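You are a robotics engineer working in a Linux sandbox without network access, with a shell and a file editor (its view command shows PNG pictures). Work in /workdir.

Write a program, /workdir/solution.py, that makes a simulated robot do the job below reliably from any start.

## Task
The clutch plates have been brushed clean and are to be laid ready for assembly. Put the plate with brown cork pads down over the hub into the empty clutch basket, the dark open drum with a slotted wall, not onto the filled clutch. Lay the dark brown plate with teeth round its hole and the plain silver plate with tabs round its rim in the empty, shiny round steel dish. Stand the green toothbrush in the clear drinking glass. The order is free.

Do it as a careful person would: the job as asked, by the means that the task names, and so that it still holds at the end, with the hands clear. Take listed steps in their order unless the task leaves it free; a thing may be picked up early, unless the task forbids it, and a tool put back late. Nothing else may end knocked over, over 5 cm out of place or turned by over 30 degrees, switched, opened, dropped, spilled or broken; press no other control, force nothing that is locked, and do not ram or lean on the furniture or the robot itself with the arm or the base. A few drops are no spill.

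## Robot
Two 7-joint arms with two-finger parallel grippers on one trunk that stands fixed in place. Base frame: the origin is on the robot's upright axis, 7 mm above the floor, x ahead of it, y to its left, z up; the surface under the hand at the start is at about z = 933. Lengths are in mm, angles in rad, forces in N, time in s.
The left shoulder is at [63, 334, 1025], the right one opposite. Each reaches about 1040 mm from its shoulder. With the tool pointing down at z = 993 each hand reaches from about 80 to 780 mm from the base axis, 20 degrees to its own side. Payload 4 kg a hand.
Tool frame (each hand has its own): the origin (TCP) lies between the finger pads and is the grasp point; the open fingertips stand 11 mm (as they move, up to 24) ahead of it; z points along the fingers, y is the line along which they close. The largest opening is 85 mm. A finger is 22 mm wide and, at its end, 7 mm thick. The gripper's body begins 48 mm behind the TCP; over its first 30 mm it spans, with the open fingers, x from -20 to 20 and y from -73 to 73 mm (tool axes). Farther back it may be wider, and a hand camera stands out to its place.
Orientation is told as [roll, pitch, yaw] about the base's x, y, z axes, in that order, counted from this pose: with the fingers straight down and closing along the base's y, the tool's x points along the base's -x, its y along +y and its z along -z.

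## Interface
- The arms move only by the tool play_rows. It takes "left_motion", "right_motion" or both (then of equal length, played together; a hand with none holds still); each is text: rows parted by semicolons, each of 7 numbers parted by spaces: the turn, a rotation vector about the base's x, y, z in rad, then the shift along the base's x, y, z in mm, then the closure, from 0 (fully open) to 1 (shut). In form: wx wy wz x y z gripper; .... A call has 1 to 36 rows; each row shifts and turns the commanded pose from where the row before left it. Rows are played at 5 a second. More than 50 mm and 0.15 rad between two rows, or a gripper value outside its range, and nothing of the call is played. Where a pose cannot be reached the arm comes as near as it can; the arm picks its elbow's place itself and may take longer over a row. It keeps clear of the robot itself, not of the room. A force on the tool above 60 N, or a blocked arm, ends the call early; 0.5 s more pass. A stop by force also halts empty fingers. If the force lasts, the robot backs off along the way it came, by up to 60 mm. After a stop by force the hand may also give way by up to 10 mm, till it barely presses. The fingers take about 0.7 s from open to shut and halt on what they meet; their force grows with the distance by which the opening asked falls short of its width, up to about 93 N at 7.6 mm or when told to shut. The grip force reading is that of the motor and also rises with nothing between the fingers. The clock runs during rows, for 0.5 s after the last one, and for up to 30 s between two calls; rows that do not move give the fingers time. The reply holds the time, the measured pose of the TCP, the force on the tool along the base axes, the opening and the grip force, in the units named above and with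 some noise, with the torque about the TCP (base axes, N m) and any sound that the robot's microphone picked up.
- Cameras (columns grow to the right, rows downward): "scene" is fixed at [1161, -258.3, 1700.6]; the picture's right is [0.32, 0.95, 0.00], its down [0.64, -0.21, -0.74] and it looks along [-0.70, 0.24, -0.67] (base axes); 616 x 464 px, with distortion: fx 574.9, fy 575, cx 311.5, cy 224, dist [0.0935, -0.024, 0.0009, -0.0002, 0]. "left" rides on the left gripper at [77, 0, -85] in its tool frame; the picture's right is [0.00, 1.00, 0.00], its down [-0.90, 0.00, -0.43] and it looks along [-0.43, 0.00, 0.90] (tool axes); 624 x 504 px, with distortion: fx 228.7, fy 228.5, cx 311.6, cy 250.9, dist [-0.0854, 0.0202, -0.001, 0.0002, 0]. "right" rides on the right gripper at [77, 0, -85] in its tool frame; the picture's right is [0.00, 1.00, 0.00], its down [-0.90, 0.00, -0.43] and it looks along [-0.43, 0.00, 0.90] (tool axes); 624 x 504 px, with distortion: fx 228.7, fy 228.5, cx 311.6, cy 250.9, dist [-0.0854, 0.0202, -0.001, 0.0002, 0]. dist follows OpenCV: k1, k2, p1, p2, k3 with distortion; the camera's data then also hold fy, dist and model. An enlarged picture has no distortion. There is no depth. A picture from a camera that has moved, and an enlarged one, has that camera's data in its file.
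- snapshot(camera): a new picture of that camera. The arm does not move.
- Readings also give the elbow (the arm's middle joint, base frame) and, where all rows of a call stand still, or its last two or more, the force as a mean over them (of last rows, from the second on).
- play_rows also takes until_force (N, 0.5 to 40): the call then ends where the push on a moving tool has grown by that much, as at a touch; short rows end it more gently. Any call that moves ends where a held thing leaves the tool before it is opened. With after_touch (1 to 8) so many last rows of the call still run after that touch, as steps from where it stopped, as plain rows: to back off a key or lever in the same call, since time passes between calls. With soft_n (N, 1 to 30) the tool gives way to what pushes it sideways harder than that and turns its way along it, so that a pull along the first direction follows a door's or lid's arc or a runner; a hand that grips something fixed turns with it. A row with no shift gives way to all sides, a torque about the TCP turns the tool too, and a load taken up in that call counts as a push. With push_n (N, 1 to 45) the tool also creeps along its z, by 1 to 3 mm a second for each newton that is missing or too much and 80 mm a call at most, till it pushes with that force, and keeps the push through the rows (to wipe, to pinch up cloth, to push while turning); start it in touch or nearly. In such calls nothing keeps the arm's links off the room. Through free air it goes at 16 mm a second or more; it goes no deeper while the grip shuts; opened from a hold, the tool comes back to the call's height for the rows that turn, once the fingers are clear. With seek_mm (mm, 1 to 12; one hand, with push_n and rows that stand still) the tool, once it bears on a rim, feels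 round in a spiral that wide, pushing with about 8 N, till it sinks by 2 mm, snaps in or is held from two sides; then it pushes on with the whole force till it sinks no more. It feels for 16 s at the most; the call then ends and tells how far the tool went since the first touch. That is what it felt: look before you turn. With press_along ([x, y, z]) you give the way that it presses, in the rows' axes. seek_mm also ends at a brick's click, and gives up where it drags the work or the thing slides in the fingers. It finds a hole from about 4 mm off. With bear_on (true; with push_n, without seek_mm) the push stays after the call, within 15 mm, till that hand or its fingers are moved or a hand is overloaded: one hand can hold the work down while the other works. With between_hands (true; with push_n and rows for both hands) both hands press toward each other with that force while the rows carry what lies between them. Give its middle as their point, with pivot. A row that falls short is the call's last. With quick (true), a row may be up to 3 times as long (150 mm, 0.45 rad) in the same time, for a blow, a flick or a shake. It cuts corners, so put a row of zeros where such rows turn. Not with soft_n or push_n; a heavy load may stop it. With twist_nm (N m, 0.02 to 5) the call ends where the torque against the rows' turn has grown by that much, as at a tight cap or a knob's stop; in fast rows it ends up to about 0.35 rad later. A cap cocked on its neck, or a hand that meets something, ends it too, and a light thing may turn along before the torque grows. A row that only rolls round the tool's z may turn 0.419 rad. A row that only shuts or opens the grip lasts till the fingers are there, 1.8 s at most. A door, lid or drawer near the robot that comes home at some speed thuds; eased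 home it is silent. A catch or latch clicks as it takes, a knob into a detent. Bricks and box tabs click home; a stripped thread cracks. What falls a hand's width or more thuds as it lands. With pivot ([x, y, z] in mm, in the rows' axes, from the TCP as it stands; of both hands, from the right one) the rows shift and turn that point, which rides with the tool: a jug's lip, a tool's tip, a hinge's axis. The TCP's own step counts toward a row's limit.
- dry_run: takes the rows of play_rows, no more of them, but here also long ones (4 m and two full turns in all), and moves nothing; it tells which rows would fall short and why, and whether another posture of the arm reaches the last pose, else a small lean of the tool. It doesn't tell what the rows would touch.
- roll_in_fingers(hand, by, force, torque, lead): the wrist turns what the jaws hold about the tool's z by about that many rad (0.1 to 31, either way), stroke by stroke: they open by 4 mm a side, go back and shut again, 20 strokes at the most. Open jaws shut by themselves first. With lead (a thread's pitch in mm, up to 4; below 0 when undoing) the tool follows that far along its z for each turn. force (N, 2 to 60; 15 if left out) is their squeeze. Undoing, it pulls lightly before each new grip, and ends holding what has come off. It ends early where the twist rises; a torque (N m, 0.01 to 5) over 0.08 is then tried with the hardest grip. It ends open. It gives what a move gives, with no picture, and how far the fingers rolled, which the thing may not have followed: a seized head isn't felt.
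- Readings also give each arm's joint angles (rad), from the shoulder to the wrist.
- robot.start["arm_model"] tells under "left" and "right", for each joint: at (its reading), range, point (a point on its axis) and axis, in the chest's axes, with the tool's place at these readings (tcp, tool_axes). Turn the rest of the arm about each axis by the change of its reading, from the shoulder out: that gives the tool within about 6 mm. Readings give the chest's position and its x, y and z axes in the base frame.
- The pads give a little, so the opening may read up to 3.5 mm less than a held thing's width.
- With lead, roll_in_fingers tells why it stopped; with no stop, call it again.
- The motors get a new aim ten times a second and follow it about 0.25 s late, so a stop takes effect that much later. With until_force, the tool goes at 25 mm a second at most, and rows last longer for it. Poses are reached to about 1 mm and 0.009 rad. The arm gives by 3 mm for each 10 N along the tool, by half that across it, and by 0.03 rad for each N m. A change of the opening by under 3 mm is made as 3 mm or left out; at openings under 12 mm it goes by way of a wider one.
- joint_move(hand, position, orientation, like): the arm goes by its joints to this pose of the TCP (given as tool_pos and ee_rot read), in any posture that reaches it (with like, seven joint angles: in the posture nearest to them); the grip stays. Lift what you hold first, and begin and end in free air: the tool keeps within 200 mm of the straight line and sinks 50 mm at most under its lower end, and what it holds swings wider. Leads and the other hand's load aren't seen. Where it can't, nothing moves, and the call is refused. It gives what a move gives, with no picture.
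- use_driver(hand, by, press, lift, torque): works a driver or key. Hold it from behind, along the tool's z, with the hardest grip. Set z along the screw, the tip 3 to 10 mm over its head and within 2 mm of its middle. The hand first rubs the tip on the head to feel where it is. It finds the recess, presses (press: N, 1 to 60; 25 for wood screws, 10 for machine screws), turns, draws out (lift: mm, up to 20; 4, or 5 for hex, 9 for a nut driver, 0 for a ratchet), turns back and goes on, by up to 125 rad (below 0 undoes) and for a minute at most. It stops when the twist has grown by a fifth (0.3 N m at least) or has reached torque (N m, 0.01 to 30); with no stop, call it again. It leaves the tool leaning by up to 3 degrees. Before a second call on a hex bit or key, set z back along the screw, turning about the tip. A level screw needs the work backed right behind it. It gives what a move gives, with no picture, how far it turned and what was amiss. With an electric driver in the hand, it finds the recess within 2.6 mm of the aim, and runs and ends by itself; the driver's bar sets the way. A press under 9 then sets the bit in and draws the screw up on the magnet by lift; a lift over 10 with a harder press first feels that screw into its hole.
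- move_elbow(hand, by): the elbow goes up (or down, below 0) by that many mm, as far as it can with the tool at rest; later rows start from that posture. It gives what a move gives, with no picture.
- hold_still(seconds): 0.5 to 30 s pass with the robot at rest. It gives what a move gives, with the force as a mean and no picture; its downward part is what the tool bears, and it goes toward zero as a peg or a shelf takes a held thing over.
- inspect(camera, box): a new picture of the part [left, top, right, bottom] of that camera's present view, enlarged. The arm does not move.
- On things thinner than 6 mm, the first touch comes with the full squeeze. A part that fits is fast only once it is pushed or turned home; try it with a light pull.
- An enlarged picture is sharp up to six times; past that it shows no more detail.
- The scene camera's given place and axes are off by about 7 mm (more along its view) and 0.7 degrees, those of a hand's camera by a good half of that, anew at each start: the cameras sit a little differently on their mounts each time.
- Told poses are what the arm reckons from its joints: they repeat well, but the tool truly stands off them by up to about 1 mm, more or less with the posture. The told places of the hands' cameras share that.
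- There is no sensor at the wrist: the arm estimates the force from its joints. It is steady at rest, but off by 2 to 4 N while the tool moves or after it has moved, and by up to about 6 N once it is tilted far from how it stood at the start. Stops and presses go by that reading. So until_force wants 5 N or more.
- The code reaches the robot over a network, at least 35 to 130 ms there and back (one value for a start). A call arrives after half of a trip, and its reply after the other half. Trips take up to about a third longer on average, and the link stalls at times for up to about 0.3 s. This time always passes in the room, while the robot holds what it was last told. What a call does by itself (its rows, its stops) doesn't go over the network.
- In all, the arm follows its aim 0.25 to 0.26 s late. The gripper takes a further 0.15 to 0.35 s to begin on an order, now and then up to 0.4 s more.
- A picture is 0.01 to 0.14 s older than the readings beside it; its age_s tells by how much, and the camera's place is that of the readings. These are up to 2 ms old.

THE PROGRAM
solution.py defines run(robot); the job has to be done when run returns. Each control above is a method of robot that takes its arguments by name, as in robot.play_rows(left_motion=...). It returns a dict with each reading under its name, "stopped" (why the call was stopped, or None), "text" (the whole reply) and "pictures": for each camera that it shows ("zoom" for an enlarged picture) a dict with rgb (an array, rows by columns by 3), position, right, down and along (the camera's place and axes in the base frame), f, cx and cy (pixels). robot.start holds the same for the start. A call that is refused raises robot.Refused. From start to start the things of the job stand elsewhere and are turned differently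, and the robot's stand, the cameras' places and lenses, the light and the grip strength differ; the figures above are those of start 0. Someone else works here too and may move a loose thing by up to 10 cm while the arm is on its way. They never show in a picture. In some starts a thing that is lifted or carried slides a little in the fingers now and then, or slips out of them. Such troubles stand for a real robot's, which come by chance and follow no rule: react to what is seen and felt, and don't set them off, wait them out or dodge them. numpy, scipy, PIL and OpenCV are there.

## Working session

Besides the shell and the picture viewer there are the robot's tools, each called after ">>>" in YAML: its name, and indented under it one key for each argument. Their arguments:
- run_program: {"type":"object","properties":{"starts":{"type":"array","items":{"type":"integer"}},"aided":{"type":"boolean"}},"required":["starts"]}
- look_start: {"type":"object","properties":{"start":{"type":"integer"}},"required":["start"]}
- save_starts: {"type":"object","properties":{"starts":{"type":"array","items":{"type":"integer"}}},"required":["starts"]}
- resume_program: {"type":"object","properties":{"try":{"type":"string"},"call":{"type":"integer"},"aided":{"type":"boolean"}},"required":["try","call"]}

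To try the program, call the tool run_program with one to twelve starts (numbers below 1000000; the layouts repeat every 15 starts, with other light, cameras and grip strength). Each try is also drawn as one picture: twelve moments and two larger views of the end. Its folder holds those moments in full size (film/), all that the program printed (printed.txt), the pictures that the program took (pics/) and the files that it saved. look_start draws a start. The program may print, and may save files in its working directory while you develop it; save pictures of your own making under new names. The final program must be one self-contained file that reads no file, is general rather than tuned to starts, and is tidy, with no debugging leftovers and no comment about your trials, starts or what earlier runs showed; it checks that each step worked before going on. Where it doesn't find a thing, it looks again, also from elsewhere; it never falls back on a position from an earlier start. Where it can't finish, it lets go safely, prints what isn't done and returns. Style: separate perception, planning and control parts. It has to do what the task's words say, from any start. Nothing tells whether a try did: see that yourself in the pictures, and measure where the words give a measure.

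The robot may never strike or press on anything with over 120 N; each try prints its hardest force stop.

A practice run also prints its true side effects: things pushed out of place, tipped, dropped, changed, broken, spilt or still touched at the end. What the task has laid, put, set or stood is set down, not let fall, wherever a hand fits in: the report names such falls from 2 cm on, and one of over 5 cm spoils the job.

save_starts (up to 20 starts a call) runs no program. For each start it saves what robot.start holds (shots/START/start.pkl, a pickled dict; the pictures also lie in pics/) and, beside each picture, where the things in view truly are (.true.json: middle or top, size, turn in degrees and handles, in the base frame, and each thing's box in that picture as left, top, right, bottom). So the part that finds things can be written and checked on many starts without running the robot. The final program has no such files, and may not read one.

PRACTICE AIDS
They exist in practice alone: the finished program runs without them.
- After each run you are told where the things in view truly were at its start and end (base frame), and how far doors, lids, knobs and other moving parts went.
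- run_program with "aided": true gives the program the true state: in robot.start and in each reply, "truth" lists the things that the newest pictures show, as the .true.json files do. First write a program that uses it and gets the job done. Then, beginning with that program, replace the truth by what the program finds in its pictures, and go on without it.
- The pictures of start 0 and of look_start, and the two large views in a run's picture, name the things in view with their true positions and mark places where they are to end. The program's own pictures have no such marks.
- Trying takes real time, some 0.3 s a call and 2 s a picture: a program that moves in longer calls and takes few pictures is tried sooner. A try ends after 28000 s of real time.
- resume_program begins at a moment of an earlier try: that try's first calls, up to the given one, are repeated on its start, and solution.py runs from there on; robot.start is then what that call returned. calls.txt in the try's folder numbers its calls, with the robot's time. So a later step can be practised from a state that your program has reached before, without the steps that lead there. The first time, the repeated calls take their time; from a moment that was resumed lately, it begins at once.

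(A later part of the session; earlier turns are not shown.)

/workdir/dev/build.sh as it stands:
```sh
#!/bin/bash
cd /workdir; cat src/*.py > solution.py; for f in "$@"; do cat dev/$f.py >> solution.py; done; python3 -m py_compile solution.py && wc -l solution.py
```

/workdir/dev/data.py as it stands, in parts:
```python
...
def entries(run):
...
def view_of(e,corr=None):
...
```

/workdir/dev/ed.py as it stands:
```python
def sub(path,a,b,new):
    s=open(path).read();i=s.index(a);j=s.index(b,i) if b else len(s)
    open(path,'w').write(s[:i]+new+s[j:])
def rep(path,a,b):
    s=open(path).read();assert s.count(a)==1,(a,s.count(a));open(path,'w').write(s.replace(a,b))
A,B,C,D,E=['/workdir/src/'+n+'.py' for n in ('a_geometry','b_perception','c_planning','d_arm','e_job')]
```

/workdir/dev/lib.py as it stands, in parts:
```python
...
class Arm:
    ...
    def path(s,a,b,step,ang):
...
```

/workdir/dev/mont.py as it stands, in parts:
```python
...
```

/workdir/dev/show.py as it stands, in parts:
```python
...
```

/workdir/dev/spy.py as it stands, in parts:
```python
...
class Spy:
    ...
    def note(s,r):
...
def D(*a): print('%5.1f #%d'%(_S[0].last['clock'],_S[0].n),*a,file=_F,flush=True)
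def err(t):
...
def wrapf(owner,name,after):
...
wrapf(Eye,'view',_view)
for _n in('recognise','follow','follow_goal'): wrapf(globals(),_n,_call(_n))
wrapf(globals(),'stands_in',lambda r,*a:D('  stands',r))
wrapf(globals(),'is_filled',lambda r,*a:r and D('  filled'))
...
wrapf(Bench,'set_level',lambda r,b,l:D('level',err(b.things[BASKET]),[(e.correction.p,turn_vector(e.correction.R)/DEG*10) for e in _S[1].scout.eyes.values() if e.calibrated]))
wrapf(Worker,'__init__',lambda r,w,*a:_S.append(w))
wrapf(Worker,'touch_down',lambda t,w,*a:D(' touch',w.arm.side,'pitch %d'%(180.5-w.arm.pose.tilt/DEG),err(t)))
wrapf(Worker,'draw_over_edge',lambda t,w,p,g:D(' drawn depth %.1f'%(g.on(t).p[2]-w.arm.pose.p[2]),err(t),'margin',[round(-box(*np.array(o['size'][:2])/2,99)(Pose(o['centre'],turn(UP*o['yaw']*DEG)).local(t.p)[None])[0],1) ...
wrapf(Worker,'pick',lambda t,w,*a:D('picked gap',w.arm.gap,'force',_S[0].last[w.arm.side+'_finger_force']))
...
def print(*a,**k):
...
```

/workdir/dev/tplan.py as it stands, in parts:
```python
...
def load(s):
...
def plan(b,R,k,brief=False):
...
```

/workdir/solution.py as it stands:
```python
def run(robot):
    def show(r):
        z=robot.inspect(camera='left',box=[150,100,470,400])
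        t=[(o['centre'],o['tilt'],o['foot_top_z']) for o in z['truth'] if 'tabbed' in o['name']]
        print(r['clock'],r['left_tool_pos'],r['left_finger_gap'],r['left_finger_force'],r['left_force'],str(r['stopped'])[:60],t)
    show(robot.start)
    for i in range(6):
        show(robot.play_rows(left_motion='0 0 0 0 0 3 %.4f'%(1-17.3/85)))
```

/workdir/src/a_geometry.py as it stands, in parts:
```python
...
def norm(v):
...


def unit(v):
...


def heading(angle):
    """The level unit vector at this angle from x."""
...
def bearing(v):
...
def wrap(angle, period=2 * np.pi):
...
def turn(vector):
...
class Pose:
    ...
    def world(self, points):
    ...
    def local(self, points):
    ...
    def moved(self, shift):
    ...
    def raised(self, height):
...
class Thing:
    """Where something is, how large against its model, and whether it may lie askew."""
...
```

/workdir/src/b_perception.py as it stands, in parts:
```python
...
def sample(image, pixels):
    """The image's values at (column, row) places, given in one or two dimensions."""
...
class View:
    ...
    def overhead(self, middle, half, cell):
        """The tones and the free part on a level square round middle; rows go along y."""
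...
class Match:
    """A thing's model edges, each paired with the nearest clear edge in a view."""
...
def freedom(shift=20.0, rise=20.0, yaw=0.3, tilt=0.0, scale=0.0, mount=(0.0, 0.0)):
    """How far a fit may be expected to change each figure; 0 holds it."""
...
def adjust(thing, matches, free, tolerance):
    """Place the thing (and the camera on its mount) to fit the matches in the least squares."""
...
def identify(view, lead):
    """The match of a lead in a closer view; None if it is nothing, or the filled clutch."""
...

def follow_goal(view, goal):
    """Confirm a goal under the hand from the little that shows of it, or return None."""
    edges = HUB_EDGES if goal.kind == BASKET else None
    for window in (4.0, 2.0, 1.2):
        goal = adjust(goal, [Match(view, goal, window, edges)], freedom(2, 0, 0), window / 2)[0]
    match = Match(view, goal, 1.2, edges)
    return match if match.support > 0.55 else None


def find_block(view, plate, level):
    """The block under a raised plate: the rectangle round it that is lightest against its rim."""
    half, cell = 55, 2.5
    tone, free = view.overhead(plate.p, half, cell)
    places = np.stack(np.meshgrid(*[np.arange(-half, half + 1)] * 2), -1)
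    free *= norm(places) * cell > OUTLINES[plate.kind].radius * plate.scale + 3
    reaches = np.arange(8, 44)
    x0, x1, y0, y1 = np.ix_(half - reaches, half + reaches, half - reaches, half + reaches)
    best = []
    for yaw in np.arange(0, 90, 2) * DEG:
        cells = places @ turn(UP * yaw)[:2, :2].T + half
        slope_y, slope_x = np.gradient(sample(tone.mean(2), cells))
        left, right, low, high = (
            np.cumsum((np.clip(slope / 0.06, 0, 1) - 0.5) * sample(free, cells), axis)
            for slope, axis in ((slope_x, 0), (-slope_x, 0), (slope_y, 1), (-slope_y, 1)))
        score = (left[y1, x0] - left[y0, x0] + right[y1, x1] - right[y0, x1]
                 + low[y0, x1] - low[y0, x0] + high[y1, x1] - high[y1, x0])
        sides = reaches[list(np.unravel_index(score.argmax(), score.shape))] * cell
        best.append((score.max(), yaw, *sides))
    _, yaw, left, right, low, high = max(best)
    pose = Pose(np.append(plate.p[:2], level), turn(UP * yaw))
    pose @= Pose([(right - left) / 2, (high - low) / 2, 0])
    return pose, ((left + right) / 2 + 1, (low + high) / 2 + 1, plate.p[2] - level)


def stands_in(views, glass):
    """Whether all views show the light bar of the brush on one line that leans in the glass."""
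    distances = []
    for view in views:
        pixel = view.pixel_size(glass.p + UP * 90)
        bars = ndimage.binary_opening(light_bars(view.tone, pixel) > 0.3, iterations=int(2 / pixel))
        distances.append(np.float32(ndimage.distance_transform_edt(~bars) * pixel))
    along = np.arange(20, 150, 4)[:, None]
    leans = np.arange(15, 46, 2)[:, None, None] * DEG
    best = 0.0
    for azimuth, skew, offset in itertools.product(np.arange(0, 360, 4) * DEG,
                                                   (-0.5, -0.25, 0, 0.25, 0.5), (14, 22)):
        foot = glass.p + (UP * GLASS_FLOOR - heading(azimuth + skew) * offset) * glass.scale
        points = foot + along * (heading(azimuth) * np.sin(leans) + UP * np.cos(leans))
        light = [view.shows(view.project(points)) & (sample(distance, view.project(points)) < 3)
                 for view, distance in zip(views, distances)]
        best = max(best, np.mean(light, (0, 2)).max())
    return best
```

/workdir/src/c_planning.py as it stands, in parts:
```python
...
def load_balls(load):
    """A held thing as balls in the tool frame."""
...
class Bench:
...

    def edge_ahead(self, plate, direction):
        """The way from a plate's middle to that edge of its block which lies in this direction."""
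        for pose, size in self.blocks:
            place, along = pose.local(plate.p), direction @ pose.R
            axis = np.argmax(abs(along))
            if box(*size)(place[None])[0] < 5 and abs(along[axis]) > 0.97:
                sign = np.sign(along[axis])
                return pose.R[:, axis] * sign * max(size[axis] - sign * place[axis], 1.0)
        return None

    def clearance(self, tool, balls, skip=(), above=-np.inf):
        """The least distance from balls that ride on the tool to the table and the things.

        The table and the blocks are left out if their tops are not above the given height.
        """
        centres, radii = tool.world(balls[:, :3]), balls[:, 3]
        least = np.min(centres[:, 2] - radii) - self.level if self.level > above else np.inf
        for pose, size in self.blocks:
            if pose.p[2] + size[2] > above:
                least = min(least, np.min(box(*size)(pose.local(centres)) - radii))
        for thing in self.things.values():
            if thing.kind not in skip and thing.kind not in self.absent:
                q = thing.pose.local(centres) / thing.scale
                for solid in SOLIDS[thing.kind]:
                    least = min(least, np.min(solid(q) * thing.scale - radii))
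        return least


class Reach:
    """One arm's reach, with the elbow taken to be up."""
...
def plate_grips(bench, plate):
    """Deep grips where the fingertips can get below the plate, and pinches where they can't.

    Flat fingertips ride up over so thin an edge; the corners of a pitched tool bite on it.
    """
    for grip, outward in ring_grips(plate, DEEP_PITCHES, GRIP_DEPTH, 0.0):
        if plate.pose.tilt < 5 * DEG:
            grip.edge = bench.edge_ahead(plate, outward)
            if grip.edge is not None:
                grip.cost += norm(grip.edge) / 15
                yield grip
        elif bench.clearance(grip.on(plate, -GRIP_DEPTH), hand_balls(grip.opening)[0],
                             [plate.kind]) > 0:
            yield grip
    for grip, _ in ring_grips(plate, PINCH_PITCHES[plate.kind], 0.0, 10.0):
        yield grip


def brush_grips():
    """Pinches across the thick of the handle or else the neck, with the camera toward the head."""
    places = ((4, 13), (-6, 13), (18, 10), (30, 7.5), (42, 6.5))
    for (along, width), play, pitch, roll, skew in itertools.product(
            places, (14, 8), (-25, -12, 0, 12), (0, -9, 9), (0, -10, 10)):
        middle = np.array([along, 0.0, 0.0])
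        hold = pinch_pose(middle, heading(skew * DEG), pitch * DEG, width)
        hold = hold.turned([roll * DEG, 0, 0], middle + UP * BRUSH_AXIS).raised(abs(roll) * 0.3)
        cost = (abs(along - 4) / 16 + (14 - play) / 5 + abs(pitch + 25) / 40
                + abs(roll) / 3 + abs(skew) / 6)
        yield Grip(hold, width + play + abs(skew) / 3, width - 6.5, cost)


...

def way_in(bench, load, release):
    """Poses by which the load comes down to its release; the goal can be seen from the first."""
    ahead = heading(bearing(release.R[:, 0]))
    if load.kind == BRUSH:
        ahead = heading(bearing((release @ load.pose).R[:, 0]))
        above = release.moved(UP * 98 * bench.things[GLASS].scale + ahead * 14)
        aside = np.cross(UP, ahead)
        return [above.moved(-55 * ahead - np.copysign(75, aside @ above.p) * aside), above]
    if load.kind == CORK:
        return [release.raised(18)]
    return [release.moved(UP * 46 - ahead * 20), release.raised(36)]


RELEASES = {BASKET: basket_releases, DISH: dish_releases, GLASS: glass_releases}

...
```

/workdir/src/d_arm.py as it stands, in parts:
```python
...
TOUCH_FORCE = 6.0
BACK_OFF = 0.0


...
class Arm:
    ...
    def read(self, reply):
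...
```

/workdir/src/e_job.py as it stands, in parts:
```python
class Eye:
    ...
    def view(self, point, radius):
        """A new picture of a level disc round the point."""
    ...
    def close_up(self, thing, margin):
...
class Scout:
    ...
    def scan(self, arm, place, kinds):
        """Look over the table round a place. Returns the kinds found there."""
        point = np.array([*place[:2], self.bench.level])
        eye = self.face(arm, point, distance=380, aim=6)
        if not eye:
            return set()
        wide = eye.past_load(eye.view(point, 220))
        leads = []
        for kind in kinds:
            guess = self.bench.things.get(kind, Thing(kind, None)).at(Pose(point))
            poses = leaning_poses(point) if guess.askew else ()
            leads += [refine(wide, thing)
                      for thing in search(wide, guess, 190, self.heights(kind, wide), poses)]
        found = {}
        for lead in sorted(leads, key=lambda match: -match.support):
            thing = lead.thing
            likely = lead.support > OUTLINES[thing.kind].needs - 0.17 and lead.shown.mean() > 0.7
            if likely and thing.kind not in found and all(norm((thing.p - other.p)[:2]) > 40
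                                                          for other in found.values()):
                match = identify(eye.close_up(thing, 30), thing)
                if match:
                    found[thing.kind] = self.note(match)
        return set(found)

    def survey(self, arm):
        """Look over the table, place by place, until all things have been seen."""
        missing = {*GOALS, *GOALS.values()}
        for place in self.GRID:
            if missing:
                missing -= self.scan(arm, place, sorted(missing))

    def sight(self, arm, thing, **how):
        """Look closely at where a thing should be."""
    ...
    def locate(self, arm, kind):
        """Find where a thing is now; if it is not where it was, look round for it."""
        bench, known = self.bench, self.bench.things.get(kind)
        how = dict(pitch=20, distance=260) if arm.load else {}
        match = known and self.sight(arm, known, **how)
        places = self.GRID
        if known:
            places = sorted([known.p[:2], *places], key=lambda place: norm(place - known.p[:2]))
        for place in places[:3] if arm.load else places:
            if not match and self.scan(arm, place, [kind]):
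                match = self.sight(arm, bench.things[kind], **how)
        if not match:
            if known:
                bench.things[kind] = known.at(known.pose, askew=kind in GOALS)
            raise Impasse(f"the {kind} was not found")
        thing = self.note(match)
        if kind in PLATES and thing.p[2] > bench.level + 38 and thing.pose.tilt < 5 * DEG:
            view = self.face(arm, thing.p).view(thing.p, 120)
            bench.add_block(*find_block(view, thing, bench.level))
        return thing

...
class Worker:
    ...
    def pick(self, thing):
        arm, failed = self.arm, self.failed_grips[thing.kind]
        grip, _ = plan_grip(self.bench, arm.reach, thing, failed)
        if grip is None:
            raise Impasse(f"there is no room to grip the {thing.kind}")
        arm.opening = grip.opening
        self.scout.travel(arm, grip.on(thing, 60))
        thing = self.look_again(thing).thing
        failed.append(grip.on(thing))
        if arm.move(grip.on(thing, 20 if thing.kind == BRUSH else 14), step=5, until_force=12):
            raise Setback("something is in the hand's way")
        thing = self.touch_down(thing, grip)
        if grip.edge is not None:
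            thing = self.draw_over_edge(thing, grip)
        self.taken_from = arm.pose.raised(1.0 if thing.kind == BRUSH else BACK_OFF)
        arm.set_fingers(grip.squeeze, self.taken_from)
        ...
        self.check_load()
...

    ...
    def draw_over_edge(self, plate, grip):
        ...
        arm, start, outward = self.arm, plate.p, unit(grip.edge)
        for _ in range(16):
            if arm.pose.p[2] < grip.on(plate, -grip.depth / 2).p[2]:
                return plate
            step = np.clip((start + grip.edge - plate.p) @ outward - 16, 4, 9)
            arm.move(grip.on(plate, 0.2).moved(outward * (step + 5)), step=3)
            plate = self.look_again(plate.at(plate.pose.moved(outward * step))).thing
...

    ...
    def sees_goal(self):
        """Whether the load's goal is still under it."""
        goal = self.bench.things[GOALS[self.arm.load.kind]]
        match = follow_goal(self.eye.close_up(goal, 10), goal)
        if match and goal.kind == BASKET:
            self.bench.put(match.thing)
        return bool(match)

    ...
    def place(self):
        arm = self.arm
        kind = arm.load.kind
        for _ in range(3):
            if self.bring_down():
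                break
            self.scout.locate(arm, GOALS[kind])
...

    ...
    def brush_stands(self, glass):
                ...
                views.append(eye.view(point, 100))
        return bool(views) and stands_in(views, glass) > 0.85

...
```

```bash
cd /workdir && for s in 8 9; do echo == $s; awk '/glass/{f=1} f' runs/013_start$s/debug.txt | awk '/picked/{c++} c>=4' | cut -c1-150 | head -24; done; echo == 6; tail -8 runs/013_start6/debug.txt | cut -c1-150; grep block runs/013_start6/debug.txt runs/013_start2/debug.txt| cut -c1-150; tail -4 runs/013_start2/debug.txt | cut -c1-150
```

```text
== 8
251.4 #180 picked gap 13.3 force 24.3
257.4 #182   follow_g [sees_goal] NONE glass 938,108,937 t0 s1.023 E 478.2,468.8,-0.2 y-0 T0
259.8 #184   recognis [sight] NONE glass 938,108,937 t0 s1.023 E 478.2,468.8,-0.2 y-0 T0
268.2 #190 PRINT toothbrush: the glass was not found
278.0 #193 let go toothb 415,102,943 t0 s1.007 E -2.1,4.0,5.2 y1 T0
285.2 #196   recognis [sight] sup 0.91 vis 1.00 glass 943,102,936 t0 s1.023 E 483.6,462.3,-1.9 y-0 T0
288.7 #198   recognis [sight] sup 0.95 vis 1.00 toothb 418,97,937 t0 s1.007 E 0.4,-1.0,-0.2 y1 T0
298.2 #200   recognis [look_again] sup 0.94 vis 1.00 toothb 418,97,937 t0 s1.007 E 0.4,-1.7,-0.2 y1 T0
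300.8 #202   recognis [look_again] sup 0.99 vis 1.00 toothb 418,97,937 t0 s1.007 E 0.4,-1.0,-0.2 y1 T0
307.0 #206  touch left pitch 12 toothb 418,97,937 t0 s1.011 E 0.6,-1.3,-0.7 y1 T0
310.2 #208 picked gap 13.3 force 25.0
310.2 #208 PRINT toothbrush: the glass is out of reach
313.0 #210 let go toothb 418,97,937 t0 s1.011 E 0.5,-1.2,-0.5 y1 T0
320.3 #213   recognis [sight] sup 0.91 vis 1.00 glass 943,100,941 t0 s1.017 E 483.4,460.2,3.6 y-0 T0
323.9 #215   recognis [sight] sup 0.97 vis 1.00 toothb 417,98,937 t0 s1.011 E -0.2,-0.5,-0.2 y1 T0
333.0 #217   recognis [look_again] sup 0.95 vis 1.00 toothb 418,97,937 t0 s1.011 E 0.5,-1.9,-0.2 y1 T0
335.6 #219   recognis [look_again] sup 0.97 vis 1.00 toothb 417,97,937 t0 s1.011 E -0.2,-1.2,-0.2 y0 T0
345.8 #227  touch left pitch 12 toothb 418,97,937 t0 s1.018 E 0.1,-1.7,-1.0 y0 T0
349.0 #229 picked gap 13.3 force 24.8
354.9 #231   follow_g [sees_goal] NONE glass 944,99,937 t0 s1.031 E 484.5,459.9,-0.2 y-0 T0
357.3 #233   recognis [sight] sup 0.88 vis 1.00 glass 930,70,934 t0 s1.031 E 470.8,430.2,-3.7 y-0 T0
359.6 #235   follow_g [sees_goal] sup 0.74 vis 0.55 glass 935,69,937 t0 s1.018 E 475.9,429.6,-0.2 y-0 T0
369.1 #238   follow_g [sees_goal] NONE glass 929,69,937 t0 s1.018 E 469.1,429.3,-0.2 y-0 T0
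376.1 #241   recognis [sight] sup 0.91 vis 1.00 glass 924,61,937 t0 s1.018 E 464.8,421.5,-0.9 y-0 T0
== 9
295.9 #207 picked gap 13.2 force 29.1
300.8 #209   follow_g [sees_goal] sup 0.59 vis 0.13 glass 382,-431,939 t0 s1.007 E -0.9,-1.6,0.6 y-0 T0
310.1 #212   follow_g [sees_goal] NONE glass 381,-430,939 t0 s1.007 E -1.3,-0.4,0.6 y-0 T0
317.9 #215   recognis [sight] sup 0.92 vis 1.00 glass 378,-430,941 t0 s1.007 E -4.2,-0.2,2.9 y-0 T0
321.6 #217   follow_g [sees_goal] sup 0.59 vis 0.12 glass 381,-431,939 t0 s1.015 E -2.0,-1.3,0.6 y-0 T0
331.1 #220   follow_g [sees_goal] NONE glass 380,-430,939 t0 s1.015 E -2.8,-0.6,0.6 y-0 T0
339.5 #223   recognis [sight] sup 0.92 vis 1.00 glass 380,-430,939 t0 s1.015 E -2.7,-0.8,0.3 y-0 T0
343.4 #225   follow_g [sees_goal] sup 0.59 vis 0.12 glass 380,-431,939 t0 s1.013 E -2.0,-1.5,0.6 y-0 T0
352.9 #228   follow_g [sees_goal] NONE glass 380,-430,939 t0 s1.013 E -3.0,-0.7,0.6 y-0 T0
360.7 #231   recognis [sight] sup 0.91 vis 1.00 glass 380,-430,939 t0 s1.013 E -2.8,-0.5,0.3 y-0 T0
360.7 #231 PRINT toothbrush: the toothbrush could not be brought into the glass
370.3 #234 let go toothb 328,31,939 t0 s1.006 E -0.5,-4.2,0.4 y-0 T0
375.5 #237   recognis [sight] sup 0.92 vis 1.00 glass 382,-431,936 t0 s1.012 E -0.3,-1.5,-2.7 y-0 T0
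378.9 #239   recognis [sight] sup 0.96 vis 1.00 toothb 329,35,939 t0 s1.006 E 0.2,-0.6,0.6 y-0 T0
384.9 #241   recognis [look_again] sup 0.97 vis 1.00 toothb 329,34,939 t0 s1.006 E 0.2,-1.3,0.6 y-0 T0
387.4 #243   recognis [look_again] sup 1.00 vis 0.87 toothb 329,32,939 t0 s1.006 E 0.2,-3.0,0.6 y-1 T0
393.3 #247  touch left pitch 12 toothb 329,33,938 t0 s1.012 E 0.1,-2.7,-0.2 y-1 T0
395.9 #249 picked gap 13.2 force 29.4
400.7 #251   follow_g [sees_goal] sup 0.61 vis 0.12 glass 382,-431,939 t0 s1.000 E -0.5,-1.9,0.6 y-0 T0
410.0 #254   follow_g [sees_goal] NONE glass 382,-431,939 t0 s1.000 E -0.6,-1.1,0.6 y-0 T0
417.7 #257   recognis [sight] sup 0.90 vis 1.00 glass 384,-426,943 t0 s1.000 E 1.4,3.5,4.5 y-0 T0
420.8 #259   follow_g [sees_goal] NONE glass 383,-428,939 t0 s1.014 E 0.5,1.3,0.6 y-0 T0
424.2 #261   recognis [sight] sup 0.94 vis 1.00 glass 383,-428,939 t0 s1.014 E 0.4,1.5,0.9 y-0 T0
427.4 #263   follow_g [sees_goal] sup 0.61 vis 0.12 glass 382,-430,939 t0 s1.015 E -0.1,-0.1,0.6 y-0 T0
== 6
285.5 #232   recognis [sight] sup 1.00 vis 1.00 glass 441,-203,941 t0 s0.995 E 0.3,0.5,0.6 y-0 T0
289.2 #234   recognis [sight] sup 0.99 vis 1.00 toothb 299,336,941 t0 s1.000 E -0.3,-0.2,0.9 y0 T0
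289.2 #234 PRINT toothbrush: there is no room to grip the toothbrush
295.1 #236   recognis [sight] sup 1.00 vis 1.00 glass 441,-203,942 t0 s0.994 E 0.3,0.6,1.3 y-0 T0
298.7 #238   recognis [sight] sup 0.97 vis 1.00 toothb 300,336,941 t0 s1.000 E 0.4,-0.2,0.9 y0 T0
298.7 #238 PRINT toothbrush: there is no room to grip the toothbrush
303.9 #239 PRINT Not done: the toothbrush is not in the glass (there is no room to grip the toothbrush).
303.9 #239 cpu 42.564153051
runs/013_start6/debug.txt: 59.7 #32  block [420.6 356.4 941.9] 2 [101.   76.   52.2] [([459.0, 346.0, 966.0], -88.0)]
runs/013_start6/debug.txt:147.4 #114  block [432.4 -35.  941.9] 2 [81.  46.  43.7] [([432.0, -35.0, 964.0], 2.0)]
runs/013_start2/debug.txt: 63.7 #34  block [677.9 233.5 943.1] 88 [76.  67.2 53.8] [([681.0, 222.0, 967.0], -92.0)]
runs/013_start2/debug.txt:104.9 #64  block [648.7 235.1 943.1] 88 [76.  83.5 48. ] [([681.0, 222.0, 967.0], -92.0)]
runs/013_start2/debug.txt:144.3 #92  block [ 633.6 -156.4  943.1] 88 [46.  81.  44.8] [([631.0, -157.0, 965.0], -2.0)]
354.4 #242   recognis [sight] sup 0.95 vis 1.00 toothb 558,238,943 t0 s1.000 E 0.2,1.2,1.1 y-1 T0
354.4 #242 PRINT toothbrush: there is no room to grip the toothbrush
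360.7 #243 PRINT Not done: the toothbrush is not in the glass (there is no room to grip the toothbrush).
360.7 #243 cpu 52.820651656
```

```bash
cd /workdir && grep -n glass runs/013_start8/debug.txt | head -3 | cut -c1-150; python3 dev/show.py 3 013_start8:196 013_start9:209,212,215 013_start6:32 013_start2:64
```

```text
7: 48.7 #27   recognis [scan] sup 0.88 vis 1.00 glass 913,140,950 t0 s1.000 E 453.8,500.8,12.0 y-0 T0
66:226.8 #168   recognis [sight] sup 0.90 vis 1.00 glass 939,108,933 t0 s1.039 E 479.8,468.2,-4.5 y-0 T0
72:257.4 #182   follow_g [sees_goal] NONE glass 938,108,937 t0 s1.023 E 478.2,468.8,-0.2 y-0 T0
```

View /workdir/dev/a.png

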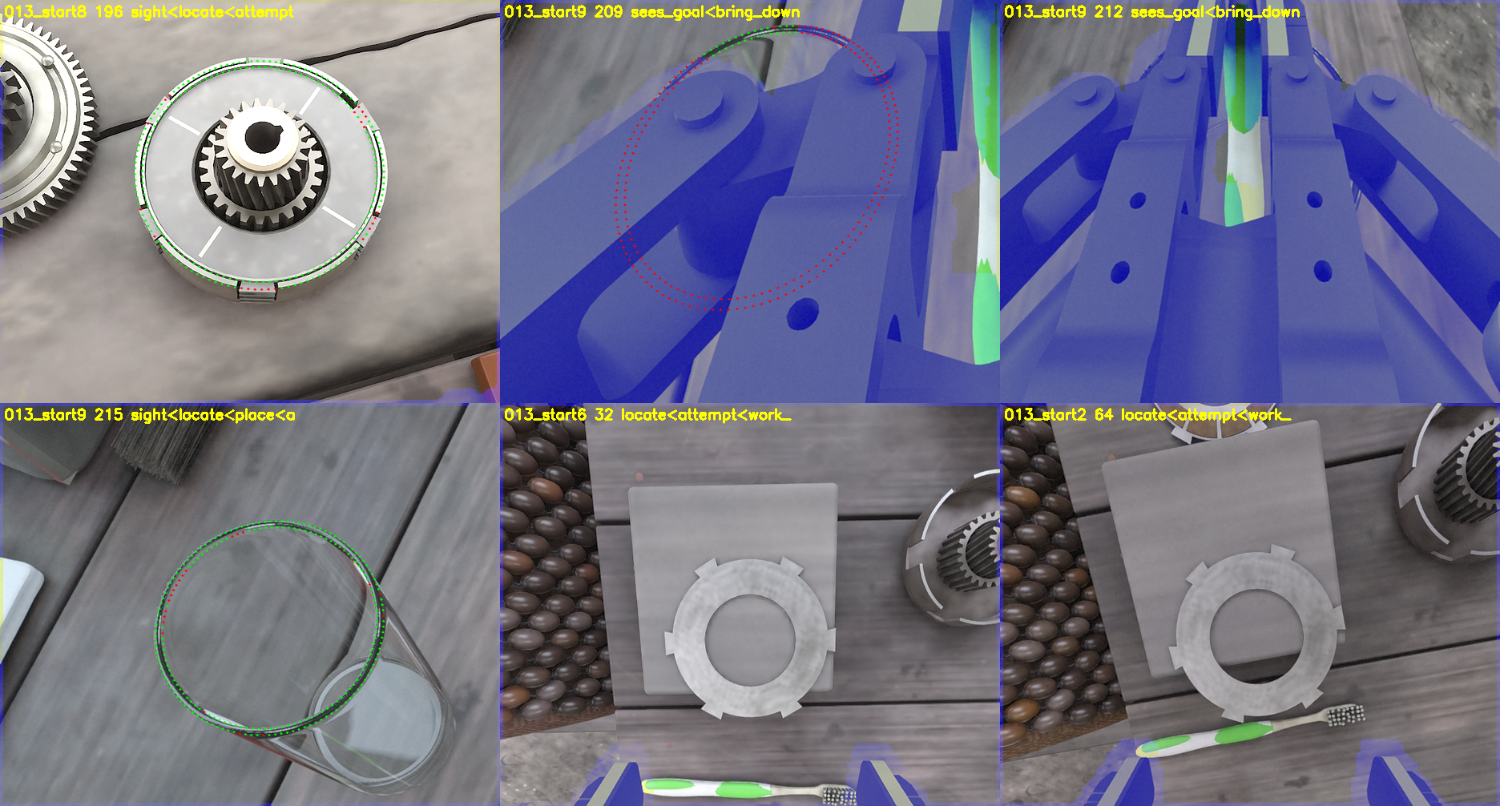

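```bash
cd /workdir && cat > dev/tblock.py <<'EOF'
exec(open('/workdir/dev/data.py').read())
if not os.path.exists('dev/blocks.pkl') or len(sys.argv)>1:
    out=[]
    for run in sorted(glob.glob('runs/01[1-9]_*')+glob.glob('runs/0[2-9]*')):
        if not os.path.exists(run+'/log.pkl'): continue
        out+=[(run,e) for e in entries(run) if e['label'].startswith('locate') and e['radius']==120 and 'file' in e and e['T']]
    pickle.dump(out,open('dev/blocks.pkl','wb'))
for run,e in pickle.load(open('dev/blocks.pkl','rb')):
    v=view_of(e,Pose(*e['corr']))
    k=min((TABBED,TOOTHED),key=lambda k:norm(e['T'][k]['centre']-e['point']))
    o=min((e['T'][b] for b in('square','long')),key=lambda o:norm(o['centre']-e['point']))
    t0=time.time();p,s=find_block(v,Thing(k,Pose(e['point'])),o['foot_top_z'][0])
    T=Pose(o['centre'],turn(UP*o['yaw']*DEG))
    c=T.local(p.world([[s[0],0,0],[-s[0],0,0],[0,s[1],0],[0,-s[1],0]]))
    er=np.max(abs(c[:,:2])-np.array(o['size'][:2])/2,1)
    print(run[5:],e['n'],k[:4],er.round(0),round(wrap(p.yaw-T.yaw,np.pi/2)/DEG),'%.1fs'%(time.time()-t0),'<<<' if abs(er).max()>6 else '')
EOF
python3 - <<'EOF'
exec(open('/workdir/dev/ed.py').read())
sub(B,'def find_block','def stands_in','''def find_block(view, plate, level):
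    """The block under a raised plate, as its pose and its half length, half width and height.

    It is the rectangle that is lighter than its ground and has the tone seen in the plate's hole.
    """
    half, cell = 55, 2.5
    tone, free = view.overhead(plate.p, half, cell)
    places = np.stack(np.meshgrid(*[np.arange(-half, half + 1)] * 2), -1)
    radii = norm(places) * cell / plate.scale
    free *= (radii < 22) | (radii > OUTLINES[plate.kind].radius + 2)
    unlike = np.mean((tone - np.median(tone[radii < 10], 0)) ** 2, 2)
    alike = (np.exp(-unlike / 0.22 ** 2) - 0.5) * free
    reaches = np.arange(3, 46)
    x0, x1, y0, y1 = np.ix_(half - reaches, half + reaches, half - reaches, half + reaches)
    best = []
    for yaw in np.arange(0, 90, 2) * DEG:
        cells = places @ turn(UP * yaw)[:2, :2].T + half
        slope_y, slope_x = np.gradient(sample(tone.mean(2), cells))
        left, right, low, high = (
            np.cumsum((np.clip(slope / 0.06, 0, 1) - 0.5) * sample(free, cells), axis)
            for slope, axis in ((slope_x, 0), (-slope_x, 0), (slope_y, 1), (-slope_y, 1)))
        area = 0.3 * sample(alike, cells).cumsum(0).cumsum(1)
        score = (((area + right + high)[y1, x1] + (left - area - high)[y1, x0])
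                 + ((low - area - right)[y0, x1] + (area - left - low)[y0, x0]))
        sides = reaches[list(np.unravel_index(score.argmax(), score.shape))] * cell
        best.append((score.max(), yaw, *sides))
    _, yaw, left, right, low, high = max(best)
    pose = Pose(np.append(plate.p[:2], level), turn(UP * yaw))
    pose @= Pose([(right - left) / 2, (high - low) / 2, 0])
    return pose, ((left + right) / 2, (low + high) / 2, plate.p[2] - level)


''')
EOF
python3 dev/tblock.py
```

```text
011_start1 29 tabb [-1. -4. -4.  2.] 1 0.3s 
011_start1 53 toot [-2. -1. -3.  1.] -1 0.3s 
011_start12 31 tabb [-5.  0. -4. -1.] 0 0.3s 
011_start12 55 toot [-3.  0. -2. -0.] 0 0.2s 
011_start12 69 toot [-3.  0. -1. -2.] 0 0.2s 
011_start12 83 toot [-3. -2. -2. -0.] 0 0.2s 
011_start12 97 toot [-3. -2. -3.  1.] 0 0.2s 
011_start2 34 tabb [-3. -2. -3. -2.] 0 0.3s 
011_start2 90 toot [-2. -1. -2. -0.] 0 0.3s 
011_start4 29 tabb [-3.  0. -3.  1.] 1 0.3s 
011_start4 53 toot [-2. -0. -3.  1.] 1 0.3s 
011_start4 67 toot [-3. -2. -3.  0.] 1 0.2s 
011_start4 81 toot [-2. -1. -2. -1.] 1 0.3s 
011_start4 95 toot [-3. -2. -4.  1.] 1 0.3s 
011_start4 109 toot [-3. -2. -3.  0.] 1 0.2s 
011_start4 292 toot [-2. -1. -4. -1.] 1 0.3s 
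011_start4 306 toot [-3. -2. -2. -0.] 1 0.3s 
011_start4 322 toot [-1. -1. -2. -0.] 1 0.3s 
011_start4 336 toot [-2. -0. -3.  0.] -1 0.3s 
011_start5 31 tabb [-4. -1. -2. -3.] 0 0.3s 
011_start5 54 toot [-3.  0. -3.  0.] 0 0.2s 
011_start5 68 toot [-2. -1. -4. -1.] 0 0.2s 
011_start5 84 toot [-2. -1. -2. -0.] 0 0.3s 
011_start7 29 tabb [-3.  0. -1. -4.] 1 0.3s 
011_start7 52 toot [-2. -1. -3.  0.] 1 0.3s 
012_start12 38 tabb [-5.  0. -4.  1.] 0 0.3s 
012_start12 88 toot [-2. -0. -2. -0.] 0 0.3s 
012_start2 34 tabb [-3. -2. -3. -2.] 0 0.3s 
012_start2 74 toot [-2. -1. -2. -0.] 0 0.3s 
012_start4 52 tabb [-3.  0. -3.  1.] 1 0.2s 
012_start4 86 tabb [-1. -1. -1. -1.] 1 0.3s 
012_start4 114 toot [-2. -0. -3.  1.] 1 0.3s 
012_start5 36 tabb [-4. -1. -3. -2.] 0 0.3s 
012_start5 77 toot [-3.  0. -2. -0.] 0 0.2s 
012_start7 35 tabb [-3.  1. -2. -3.] 1 0.3s 
012_start7 46 tabb [-4. -1. -4. -1.] 1 0.3s 
012_start7 98 toot [-2. -1. -3.  0.] 1 0.3s 
013_start10 36 tabb [-4.  1. -5. -2.] 1 0.2s 
013_start10 76 toot [-2. -0. -3.  0.] 1 0.2s 
013_start13 35 tabb [-6.  1. -3. -2.] -1 0.3s 
013_start13 81 tabb [-0.  0. -3. -4.] 1 0.3s 
013_start13 159 tabb [-4. -1. -2. -3.] -1 0.3s 
013_start13 234 toot [-3.  0. -2. -0.] -1 0.3s 
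013_start2 34 tabb [-4. -1. -3. -2.] 0 0.3s 
013_start2 64 tabb [-1.  1. -2. -3.] 0 0.2s 
013_start2 92 toot [-2. -0. -2. -1.] 2 0.2s 
013_start6 32 tabb [-6.  1. -3. -2.] 0 0.2s 
013_start6 114 toot [-2. -0. -3.  0.] 0 0.2s 
013_start8 43 tabb [-5.  0. -4.  2.] 0 0.2s 
013_start8 83 toot [-3.  0. -2. -0.] 0 0.2s 
013_start9 38 tabb [-2. -0. -5. -0.] -1 0.2s 
013_start9 77 toot [-3. -0. -3.  0.] -1 0.2s 
```

```bash
cd /workdir && python3 - <<'EOF'
import json,glob,collections
S=collections.defaultdict(list)
for f in sorted(glob.glob('shots/*/pics/*scene.true.json')):
    d=json.load(open(f)); d=d if isinstance(d,list) else d.get('things',d)
    for o in d:
        if 'size' in o: S[o['name']].append((o['size'],o.get('centre')))
for k,v in S.items(): print(k,len(v),v[0])
EOF
ls shots/8/pics
```

```text
cork-lined clutch plate 20 ([105.0, 97.0, 3.0], [695.0, 202.0, 935.0])
clutch basket 20 ([99.0, 99.0], None)
toothed clutch plate 20 ([100.0, 100.0, 2.0], [477.0, -128.0, 979.0])
steel parts dish 20 ([150.0, 146.0, 42.0], [718.0, 15.0, 954.0])
tabbed clutch plate 20 ([112.0, 104.0, 2.0], [515.0, 242.0, 984.0])
green toothbrush 20 ([189.0, 13.0, 14.0], [382.0, 206.0, 940.0])
tumbler 20 ([80.0, 78.0, 92.0], [475.0, -292.0, 979.0])
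wood offcut 29 ([160.0, 90.0, 45.0], [477.0, -128.0, 955.0])
empty clutch basket 18 ([102.0, 103.0, 50.0], [562.0, 66.0, 958.0])
hardwood board 3 ([212.0, 251.0, 11.0], [772.0, -67.0, 941.0])
000_left.json
000_left.png
000_left.true.json
000_right.json
000_right.png
000_right.true.json
000_scene.json
000_scene.png
000_scene.true.json
```

View /workdir/shots/8/pics/000_scene.png

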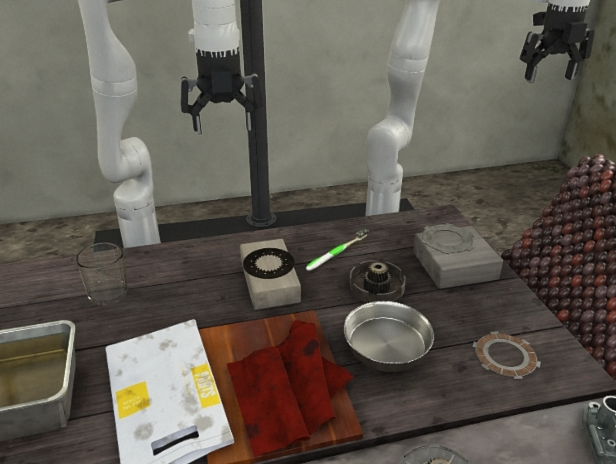

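```bash
cd /workdir && cat dev/tplan.py; grep -h "toothb" runs/01[123]*/debug.txt | grep -E "sight|scan" | awk '{print $10}' | sort | uniq -c | sort -rn | head -0; python3 - <<'EOF'
import pickle,glob,numpy as np
for run in sorted(glob.glob('runs/0*')):
    try: L=pickle.load(open(run+'/log.pkl','rb'))
    except Exception: continue
    last={}
    for e in L:
        if not isinstance(e,dict) or 'T' not in e: break
        for k,o in e['T'].items():
            if 'centre' not in o: continue
            c=np.array(o['centre'])
            if k in last and np.linalg.norm(c-last[k][0])>20 and k not in last.get('_',[]) :
                if not (e.get('load') and e['load'][0]==k) and np.linalg.norm(c-last[k][0])<110: print(run[5:],e.get('n'),k,last[k][0],c-last[k][0],o['yaw']-last[k][1],e['label'][:25],e['p'].round(0))
                last.setdefault('_',[]).append(k)
            last[k]=(c,o['yaw'])
EOF
```

```text
exec(open('/workdir/dev/data.py').read())
NAMES={'cork-lined clutch plate':CORK,'tabbed clutch plate':TABBED,'toothed clutch plate':TOOTHED,'empty clutch basket':BASKET,'steel parts dish':DISH,'green toothbrush':BRUSH,'tumbler':GLASS}
def load(s):
    L=[]
    for q in (s,s+15):
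      for f in glob.glob(f'shots/{q}/pics/*.true.json'): L=json.load(open(f))['things']+L
    T={}
    for o in L:
        k=NAMES.get(o['name'])
        if 'offcut' in o['name']: k='sq' if o['size'][2]>47 else 'lo'
        if k: T[k]=Thing(k,Pose(o['centre'][:2]+[o['foot_top_z'][0]],turn(UP*o['yaw']*DEG)),o['size'][0]/111.6 if k==CORK else o['size'][1]/109.6 if k==BASKET else 1)
    st=pickle.load(open(f'shots/{s}/start.pkl','rb'))
    b=Bench(T[CORK].p[2]);b.things=T
    if BASKET not in T: T[BASKET]=Thing(BASKET,Pose([707,42,b.level],turn(UP*28*DEG)),T[CORK].scale)
    if 'sq' not in T: T['sq']=Thing('sq',Pose(T[TABBED].p+[30,8,-50]))
    b.add_block(T.pop('sq').pose,(66,66,50));b.add_block(T.pop('lo').pose,(81,46,45))
    return st,b
def plan(b,R,k,brief=False):
    r={h:plan_grip(b,R[h],b.things[k]) for h in R};h=min(r,key=lambda h:r[h][1]+2*(h=='right'));g,c=r[h]
    if g is None: return k[:6]+' NONE'
    ld=b.things[k].at(g.hold.inverse());rel,c2=plan_release(b,R[h],ld)
    f=lambda T:'%d@%d'%(180.5-T.tilt/DEG,bearing(T.R[:,0])/DEG)
    P=rel@ld.pose
    return '%s %.1f %s%s>%s h%d t%d'%(h[0],c,f(g.on(b.things[k])),'' if g.edge is None else ' e%d'%(bearing(g.edge)/DEG),f(rel),P.p[2]-b.level,P.tilt/DEG)
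if __name__=='__main__':
  for s in range(15):
    st,b=load(s);R={h:Reach(st,h) for h in('left','right')};t=time.time()
    out=[plan(b,R,k) for k in GOALS]
    print(s,'%.1fs'%(time.time()-t),' | '.join(out))
010_start0 134 toothbrush [382. 206. 940.] [ 18. -92.   0.] 0.0 hover toothbrush [382. 205. 983.]Traceback (most recent call last):
  File "<stdin>", line 14, in <module>
KeyError: 'yaw'
```

```bash
cd /workdir && cat > dev/moved.py <<'EOF'
import pickle,glob,numpy as np
for run in sorted(glob.glob('runs/0*')):
    try: L=pickle.load(open(run+'/log.pkl','rb'))
    except Exception: continue
    last={}
    for e in L:
        if not isinstance(e,dict) or 'T' not in e: break
        for k,o in e['T'].items():
            if 'yaw' not in o or 'centre' not in o: continue
            c=np.array(o['centre'])
            if k in last and np.linalg.norm(c-last[k][0])>14 and k not in last.get('_',[]) :
                if not (e.get('load') and e['load'][0]==k) and np.linalg.norm(c-last[k][0])<110: print(run[5:],e.get('n'),k,last[k][0],c-last[k][0],o['yaw']-last[k][1],e['label'][:25],e['p'].round(0))
                last.setdefault('_',[]).append(k)
            last[k]=(c,o['yaw'])
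EOF
python3 dev/moved.py
```

```text
010_start0 134 toothbrush [382. 206. 940.] [ 18. -92.   0.] 0.0 hover toothbrush [382. 205. 983.]
011_start4 162 toothbrush [342.  70. 943.] [56. 70.  0.] 0.0 pick<do<run<run [342.  73. 982.]
011_start4 351 toothed plate [524. -63. 991.] [-44. -73. -55.] 59.0 sight<locate<do<run [ 682.  153. 1073.]
012_start2 140 cork plate [821. 205. 944.] [51. 32.  0.] 0.0 look_again<touch_down<pic [843. 240. 983.]
012_start5 153 cork plate [735. 219. 959.] [-19. -28. -10.] -9.0 sight<locate<attempt<work [ 470.   83. 1083.]
012_start7 39 tabbed plate [534. 250. 988.] [26. 16.  0.] 0.0 look_again<touch_down<pic [ 494.  260. 1029.]
013_start13 72 tabbed plate [ 442.  292. 1000.] [ 70. -33. -13.] 15.0 sight<locate<attempt<work [ 644.  108. 1075.]
013_start13 300 cork plate [741. 270. 938.] [-45.  63.   0.] -1.0 look_again<touch_down<pic [705. 248. 974.]
013_start2 50 toothbrush [582. 163. 950.] [-24.  74.   0.] 1.0 look_again<draw_over_edge [ 588.  224. 1017.]
013_start9 187 toothbrush [304. -36. 946.] [26. 71.  0.] -1.0 look_again<touch_down<pic [305. -39. 983.]
```

```bash
cd /workdir && python3 - <<'EOF'
exec(open('/workdir/dev/ed.py').read())
rep(B,"return pose, ((left + right) / 2, (low + high) / 2, plate.p[2] - level)","return pose, ((left + right) / 2 + 2, (low + high) / 2 + 2, plate.p[2] - level)")
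sub(B,'def follow_goal','def find_block','''def follow_goal(view, goal):
    """A goal under the hand, fitted to the little that shows of it; None if it is not there."""
    edges, fitted = HUB_EDGES if goal.kind == BASKET else None, goal
    if Match(view, goal, 1.2, edges).shown.mean() < 0.25:
        return goal
    for window in (4.0, 2.0, 1.2):
        match = Match(view, fitted, window, edges)
        fitted = adjust(fitted, [match], freedom(2, 0, 0), window / 2)[0]
    return fitted if Match(view, fitted, 1.2, edges).support > 0.55 else None


''')
rep(B,'''        best = max(best, np.mean(light, (0, 2)).max())
    return best
''','''        best = max(best, np.mean(light, (0, 2)).max())
    return best
''')
rep(B,'''def stands_in(views, glass):
    """Whether all views show the light bar of the brush on one line that leans in the glass."""''','''def standing_share(views, glass):
    """How much of a line that leans in the glass, at best, the views show as a light bar."""''')
rep(E,"stands_in(views, glass)","standing_share(views, glass)")
sub(C,'    def edge_ahead','    def clearance','''    def edge_ahead(self, plate, direction):
        """The way from a plate's middle to that edge of its block which lies in this direction.

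        None if there is no such edge, or if the plate would have to go along the brink of another.
        """
        for pose, size in self.blocks:
            place, along = pose.local(plate.p), direction @ pose.R
            axis = np.argmax(abs(along[:2]))
            if box(*size)(place[None])[0] < 5 and abs(along[axis]) > 0.96:
                sign = np.sign(along[axis])
                way = max(size[axis] - sign * place[axis], 1.0)
                end = place + along * max(way - 12, 0)
                if size[1 - axis] - max(abs(place[1 - axis]), abs(end[1 - axis])) > min(way, 22):
                    return pose.R[:, axis] * sign * way
        return None

    def leads_away(self, place, direction):
        """Whether a direction leads away from all the things, to where the table may end."""
        middle = np.mean([thing.p for thing in self.things.values()], 0)
        return unit((place - middle)[:2]) @ unit(direction[:2]) > 0.75

''')
rep(C,"grip.cost += norm(grip.edge) / 15","grip.cost += norm(grip.edge) / 20 + 5 * bench.leads_away(plate.p, grip.edge)")
rep(C,"places = ((4, 13), (-6, 13), (18, 10), (30, 7.5), (42, 6.5))","places = ((4, 13), (-6, 13), (18, 10), (30, 7.5), (44, 6.5), (76, 12))")
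rep(C,"across the thick of the handle or else the neck, with the camera toward the head","across the handle or else the neck or the head, with the camera toward the head")
sub(C,'def way_in','RELEASES =','''def way_in(bench, load, release):
    """Poses by which the load comes down to its release."""
    if load.kind == BRUSH:
        lean = heading(bearing((release @ load.pose).R[:, 0]))
        return [release.moved(UP * 98 * bench.things[GLASS].scale + lean * 14)]
    if load.kind == CORK:
        return [release.raised(18)]
    return [release.moved(UP * 46 - heading(bearing(release.R[:, 0])) * 20), release.raised(36)]


''')
rep(D,"BACK_OFF = 0.0\n","")
rep(E,"arm.pose.raised(1.0 if thing.kind == BRUSH else BACK_OFF)","arm.pose.raised(1.0 if thing.kind == BRUSH else 0.0)")
sub(E,'        found = {}\n        for lead in','    def survey','''        seen = []
        for lead in sorted(leads, key=lambda match: -match.support):
            thing = lead.thing
            likely = lead.support > OUTLINES[thing.kind].needs - 0.17 and lead.shown.mean() > 0.7
            if likely and all(norm((thing.p - other.thing.p)[:2]) > 40 for other in seen):
                seen += filter(None, [identify(eye.close_up(thing, 30), thing)])
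        found = set()
        for match in seen:
            if match.thing.kind not in found and self.is_real(arm, match):
                found.add(self.note(match).kind)
        return found

    def is_real(self, arm, match):
        """Whether a match that might be chance is seen at the same place from another side."""
        thing = match.thing
        if thing.kind == BRUSH or (OUTLINES[thing.kind].period and thing.pose.tilt < 5 * DEG):
            return True
        seen_from = wrap(bearing(thing.p - match.view.pose.p) - bearing(thing.p - arm.reach.shoulder))
        other = self.sight(arm, thing, aside=-np.copysign(45, seen_from), pitch=35, distance=220)
        return bool(other) and norm(other.thing.p - thing.p) < 16

''')
rep(E,'''        match = follow_goal(self.eye.close_up(goal, 10), goal)
        if match and goal.kind == BASKET:
            self.bench.put(match.thing)
        return bool(match)''','''        goal = follow_goal(self.eye.close_up(goal, 10), goal)
        if goal and goal.kind == BASKET:
            self.bench.put(goal)
        return bool(goal)''')
rep(E,'''        """Whether the load's goal is still under it."""''','''        """Whether the load's goal is still under it, as far as can be seen past the hand."""''')
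rep(E,'''        kind = arm.load.kind
        for _ in range(3):''','''        kind = arm.load.kind
        if kind == BRUSH:
            self.scout.locate(arm, GLASS)
        for _ in range(3):''')
rep(E,"dict(pitch=20, distance=260) if arm.load","dict(pitch=30, distance=230) if arm.load")
rep(E,'''        for _ in range(16):
            if arm.pose.p[2] < grip.on(plate, -grip.depth / 2).p[2]:
                return plate
            step = np.clip((start + grip.edge - plate.p) @ outward - 16, 4, 9)
''','''        for _ in range(20):
            left = (start + grip.edge - plate.p) @ outward
            if arm.pose.p[2] < grip.on(plate, -grip.depth / 2).p[2] or left < 9:
                return plate
            step = np.clip(left - 16, 4, 9)
''')
s=open('dev/spy.py').read()
s=s.replace("for _n in('recognise','follow','follow_goal')","wrapf(globals(),'follow_goal',lambda r,v,g:D('  goal',err(r) if r else 'NONE','unseen' if r is g else ''))\nfor _n in('recognise','follow')").replace("'stands_in'","'standing_share'")
s=s.replace("wrapf(Worker,'__init__'","wrapf(Scout,'is_real',lambda r,s,a,m:r or D('  UNREAL',err(m.thing)))\nwrapf(Worker,'__init__'")
s=s.replace("[round(-box","[round(-float(box").replace("[None])[0],1) for k,o","[None])[0]),1) for k,o")
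open('dev/spy.py','w').write(s)
EOF
cat > dev/tmove.py <<'EOF'
__name__='x';exec(open('/workdir/dev/tplan.py').read())
rng=np.random.default_rng(int(sys.argv[2]) if len(sys.argv)>2 else 0);k={'b':BRUSH,'c':CORK}[sys.argv[1]];n=bad=0
for s in range(15):
    st,b=load(s);R={h:Reach(st,h) for h in('left','right')};t0=b.things[k]
    for q in (TABBED,TOOTHED): b.things[q]=b.things[q].at(b.things[DISH].pose.raised(15))
    if k==BRUSH: b.things[CORK]=b.things[CORK].at(b.things[BASKET].pose.raised(3))
    for i in range(8):
        while 1:
            t=t0.at(t0.pose.moved(heading(rng.uniform(0,6.28))*rng.uniform(30,100)))
            cl=b.clearance(t.pose,load_balls(t.at(Pose([0,0,0]))),[k],b.level+1)
            if cl>4: break
        b.things[k]=t;r=plan(b,R,k);n+=1
        if 'NONE' in r or float(r.split()[1])>(7 if k==BRUSH else 15): bad+='NONE' in r;print(s,t.p.round(0),int(t.pose.yaw/DEG),'cl %d'%cl,r)
print(n,bad)
EOF
(timeout 560 python3 dev/tmove.py b > /tmp/b.txt 2>&1 &) ; timeout 560 python3 dev/tmove.py c; sleep 20; cat /tmp/b.txt
```

```text
2 [798. 113. 942.] -98 cl 6 cork p NONE
120 1
```

```bash
cd /workdir && sleep 45; cat /tmp/b.txt; pgrep -f tmove; dev/build.sh spy
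```

```text
3599
3602
1715 solution.py
```

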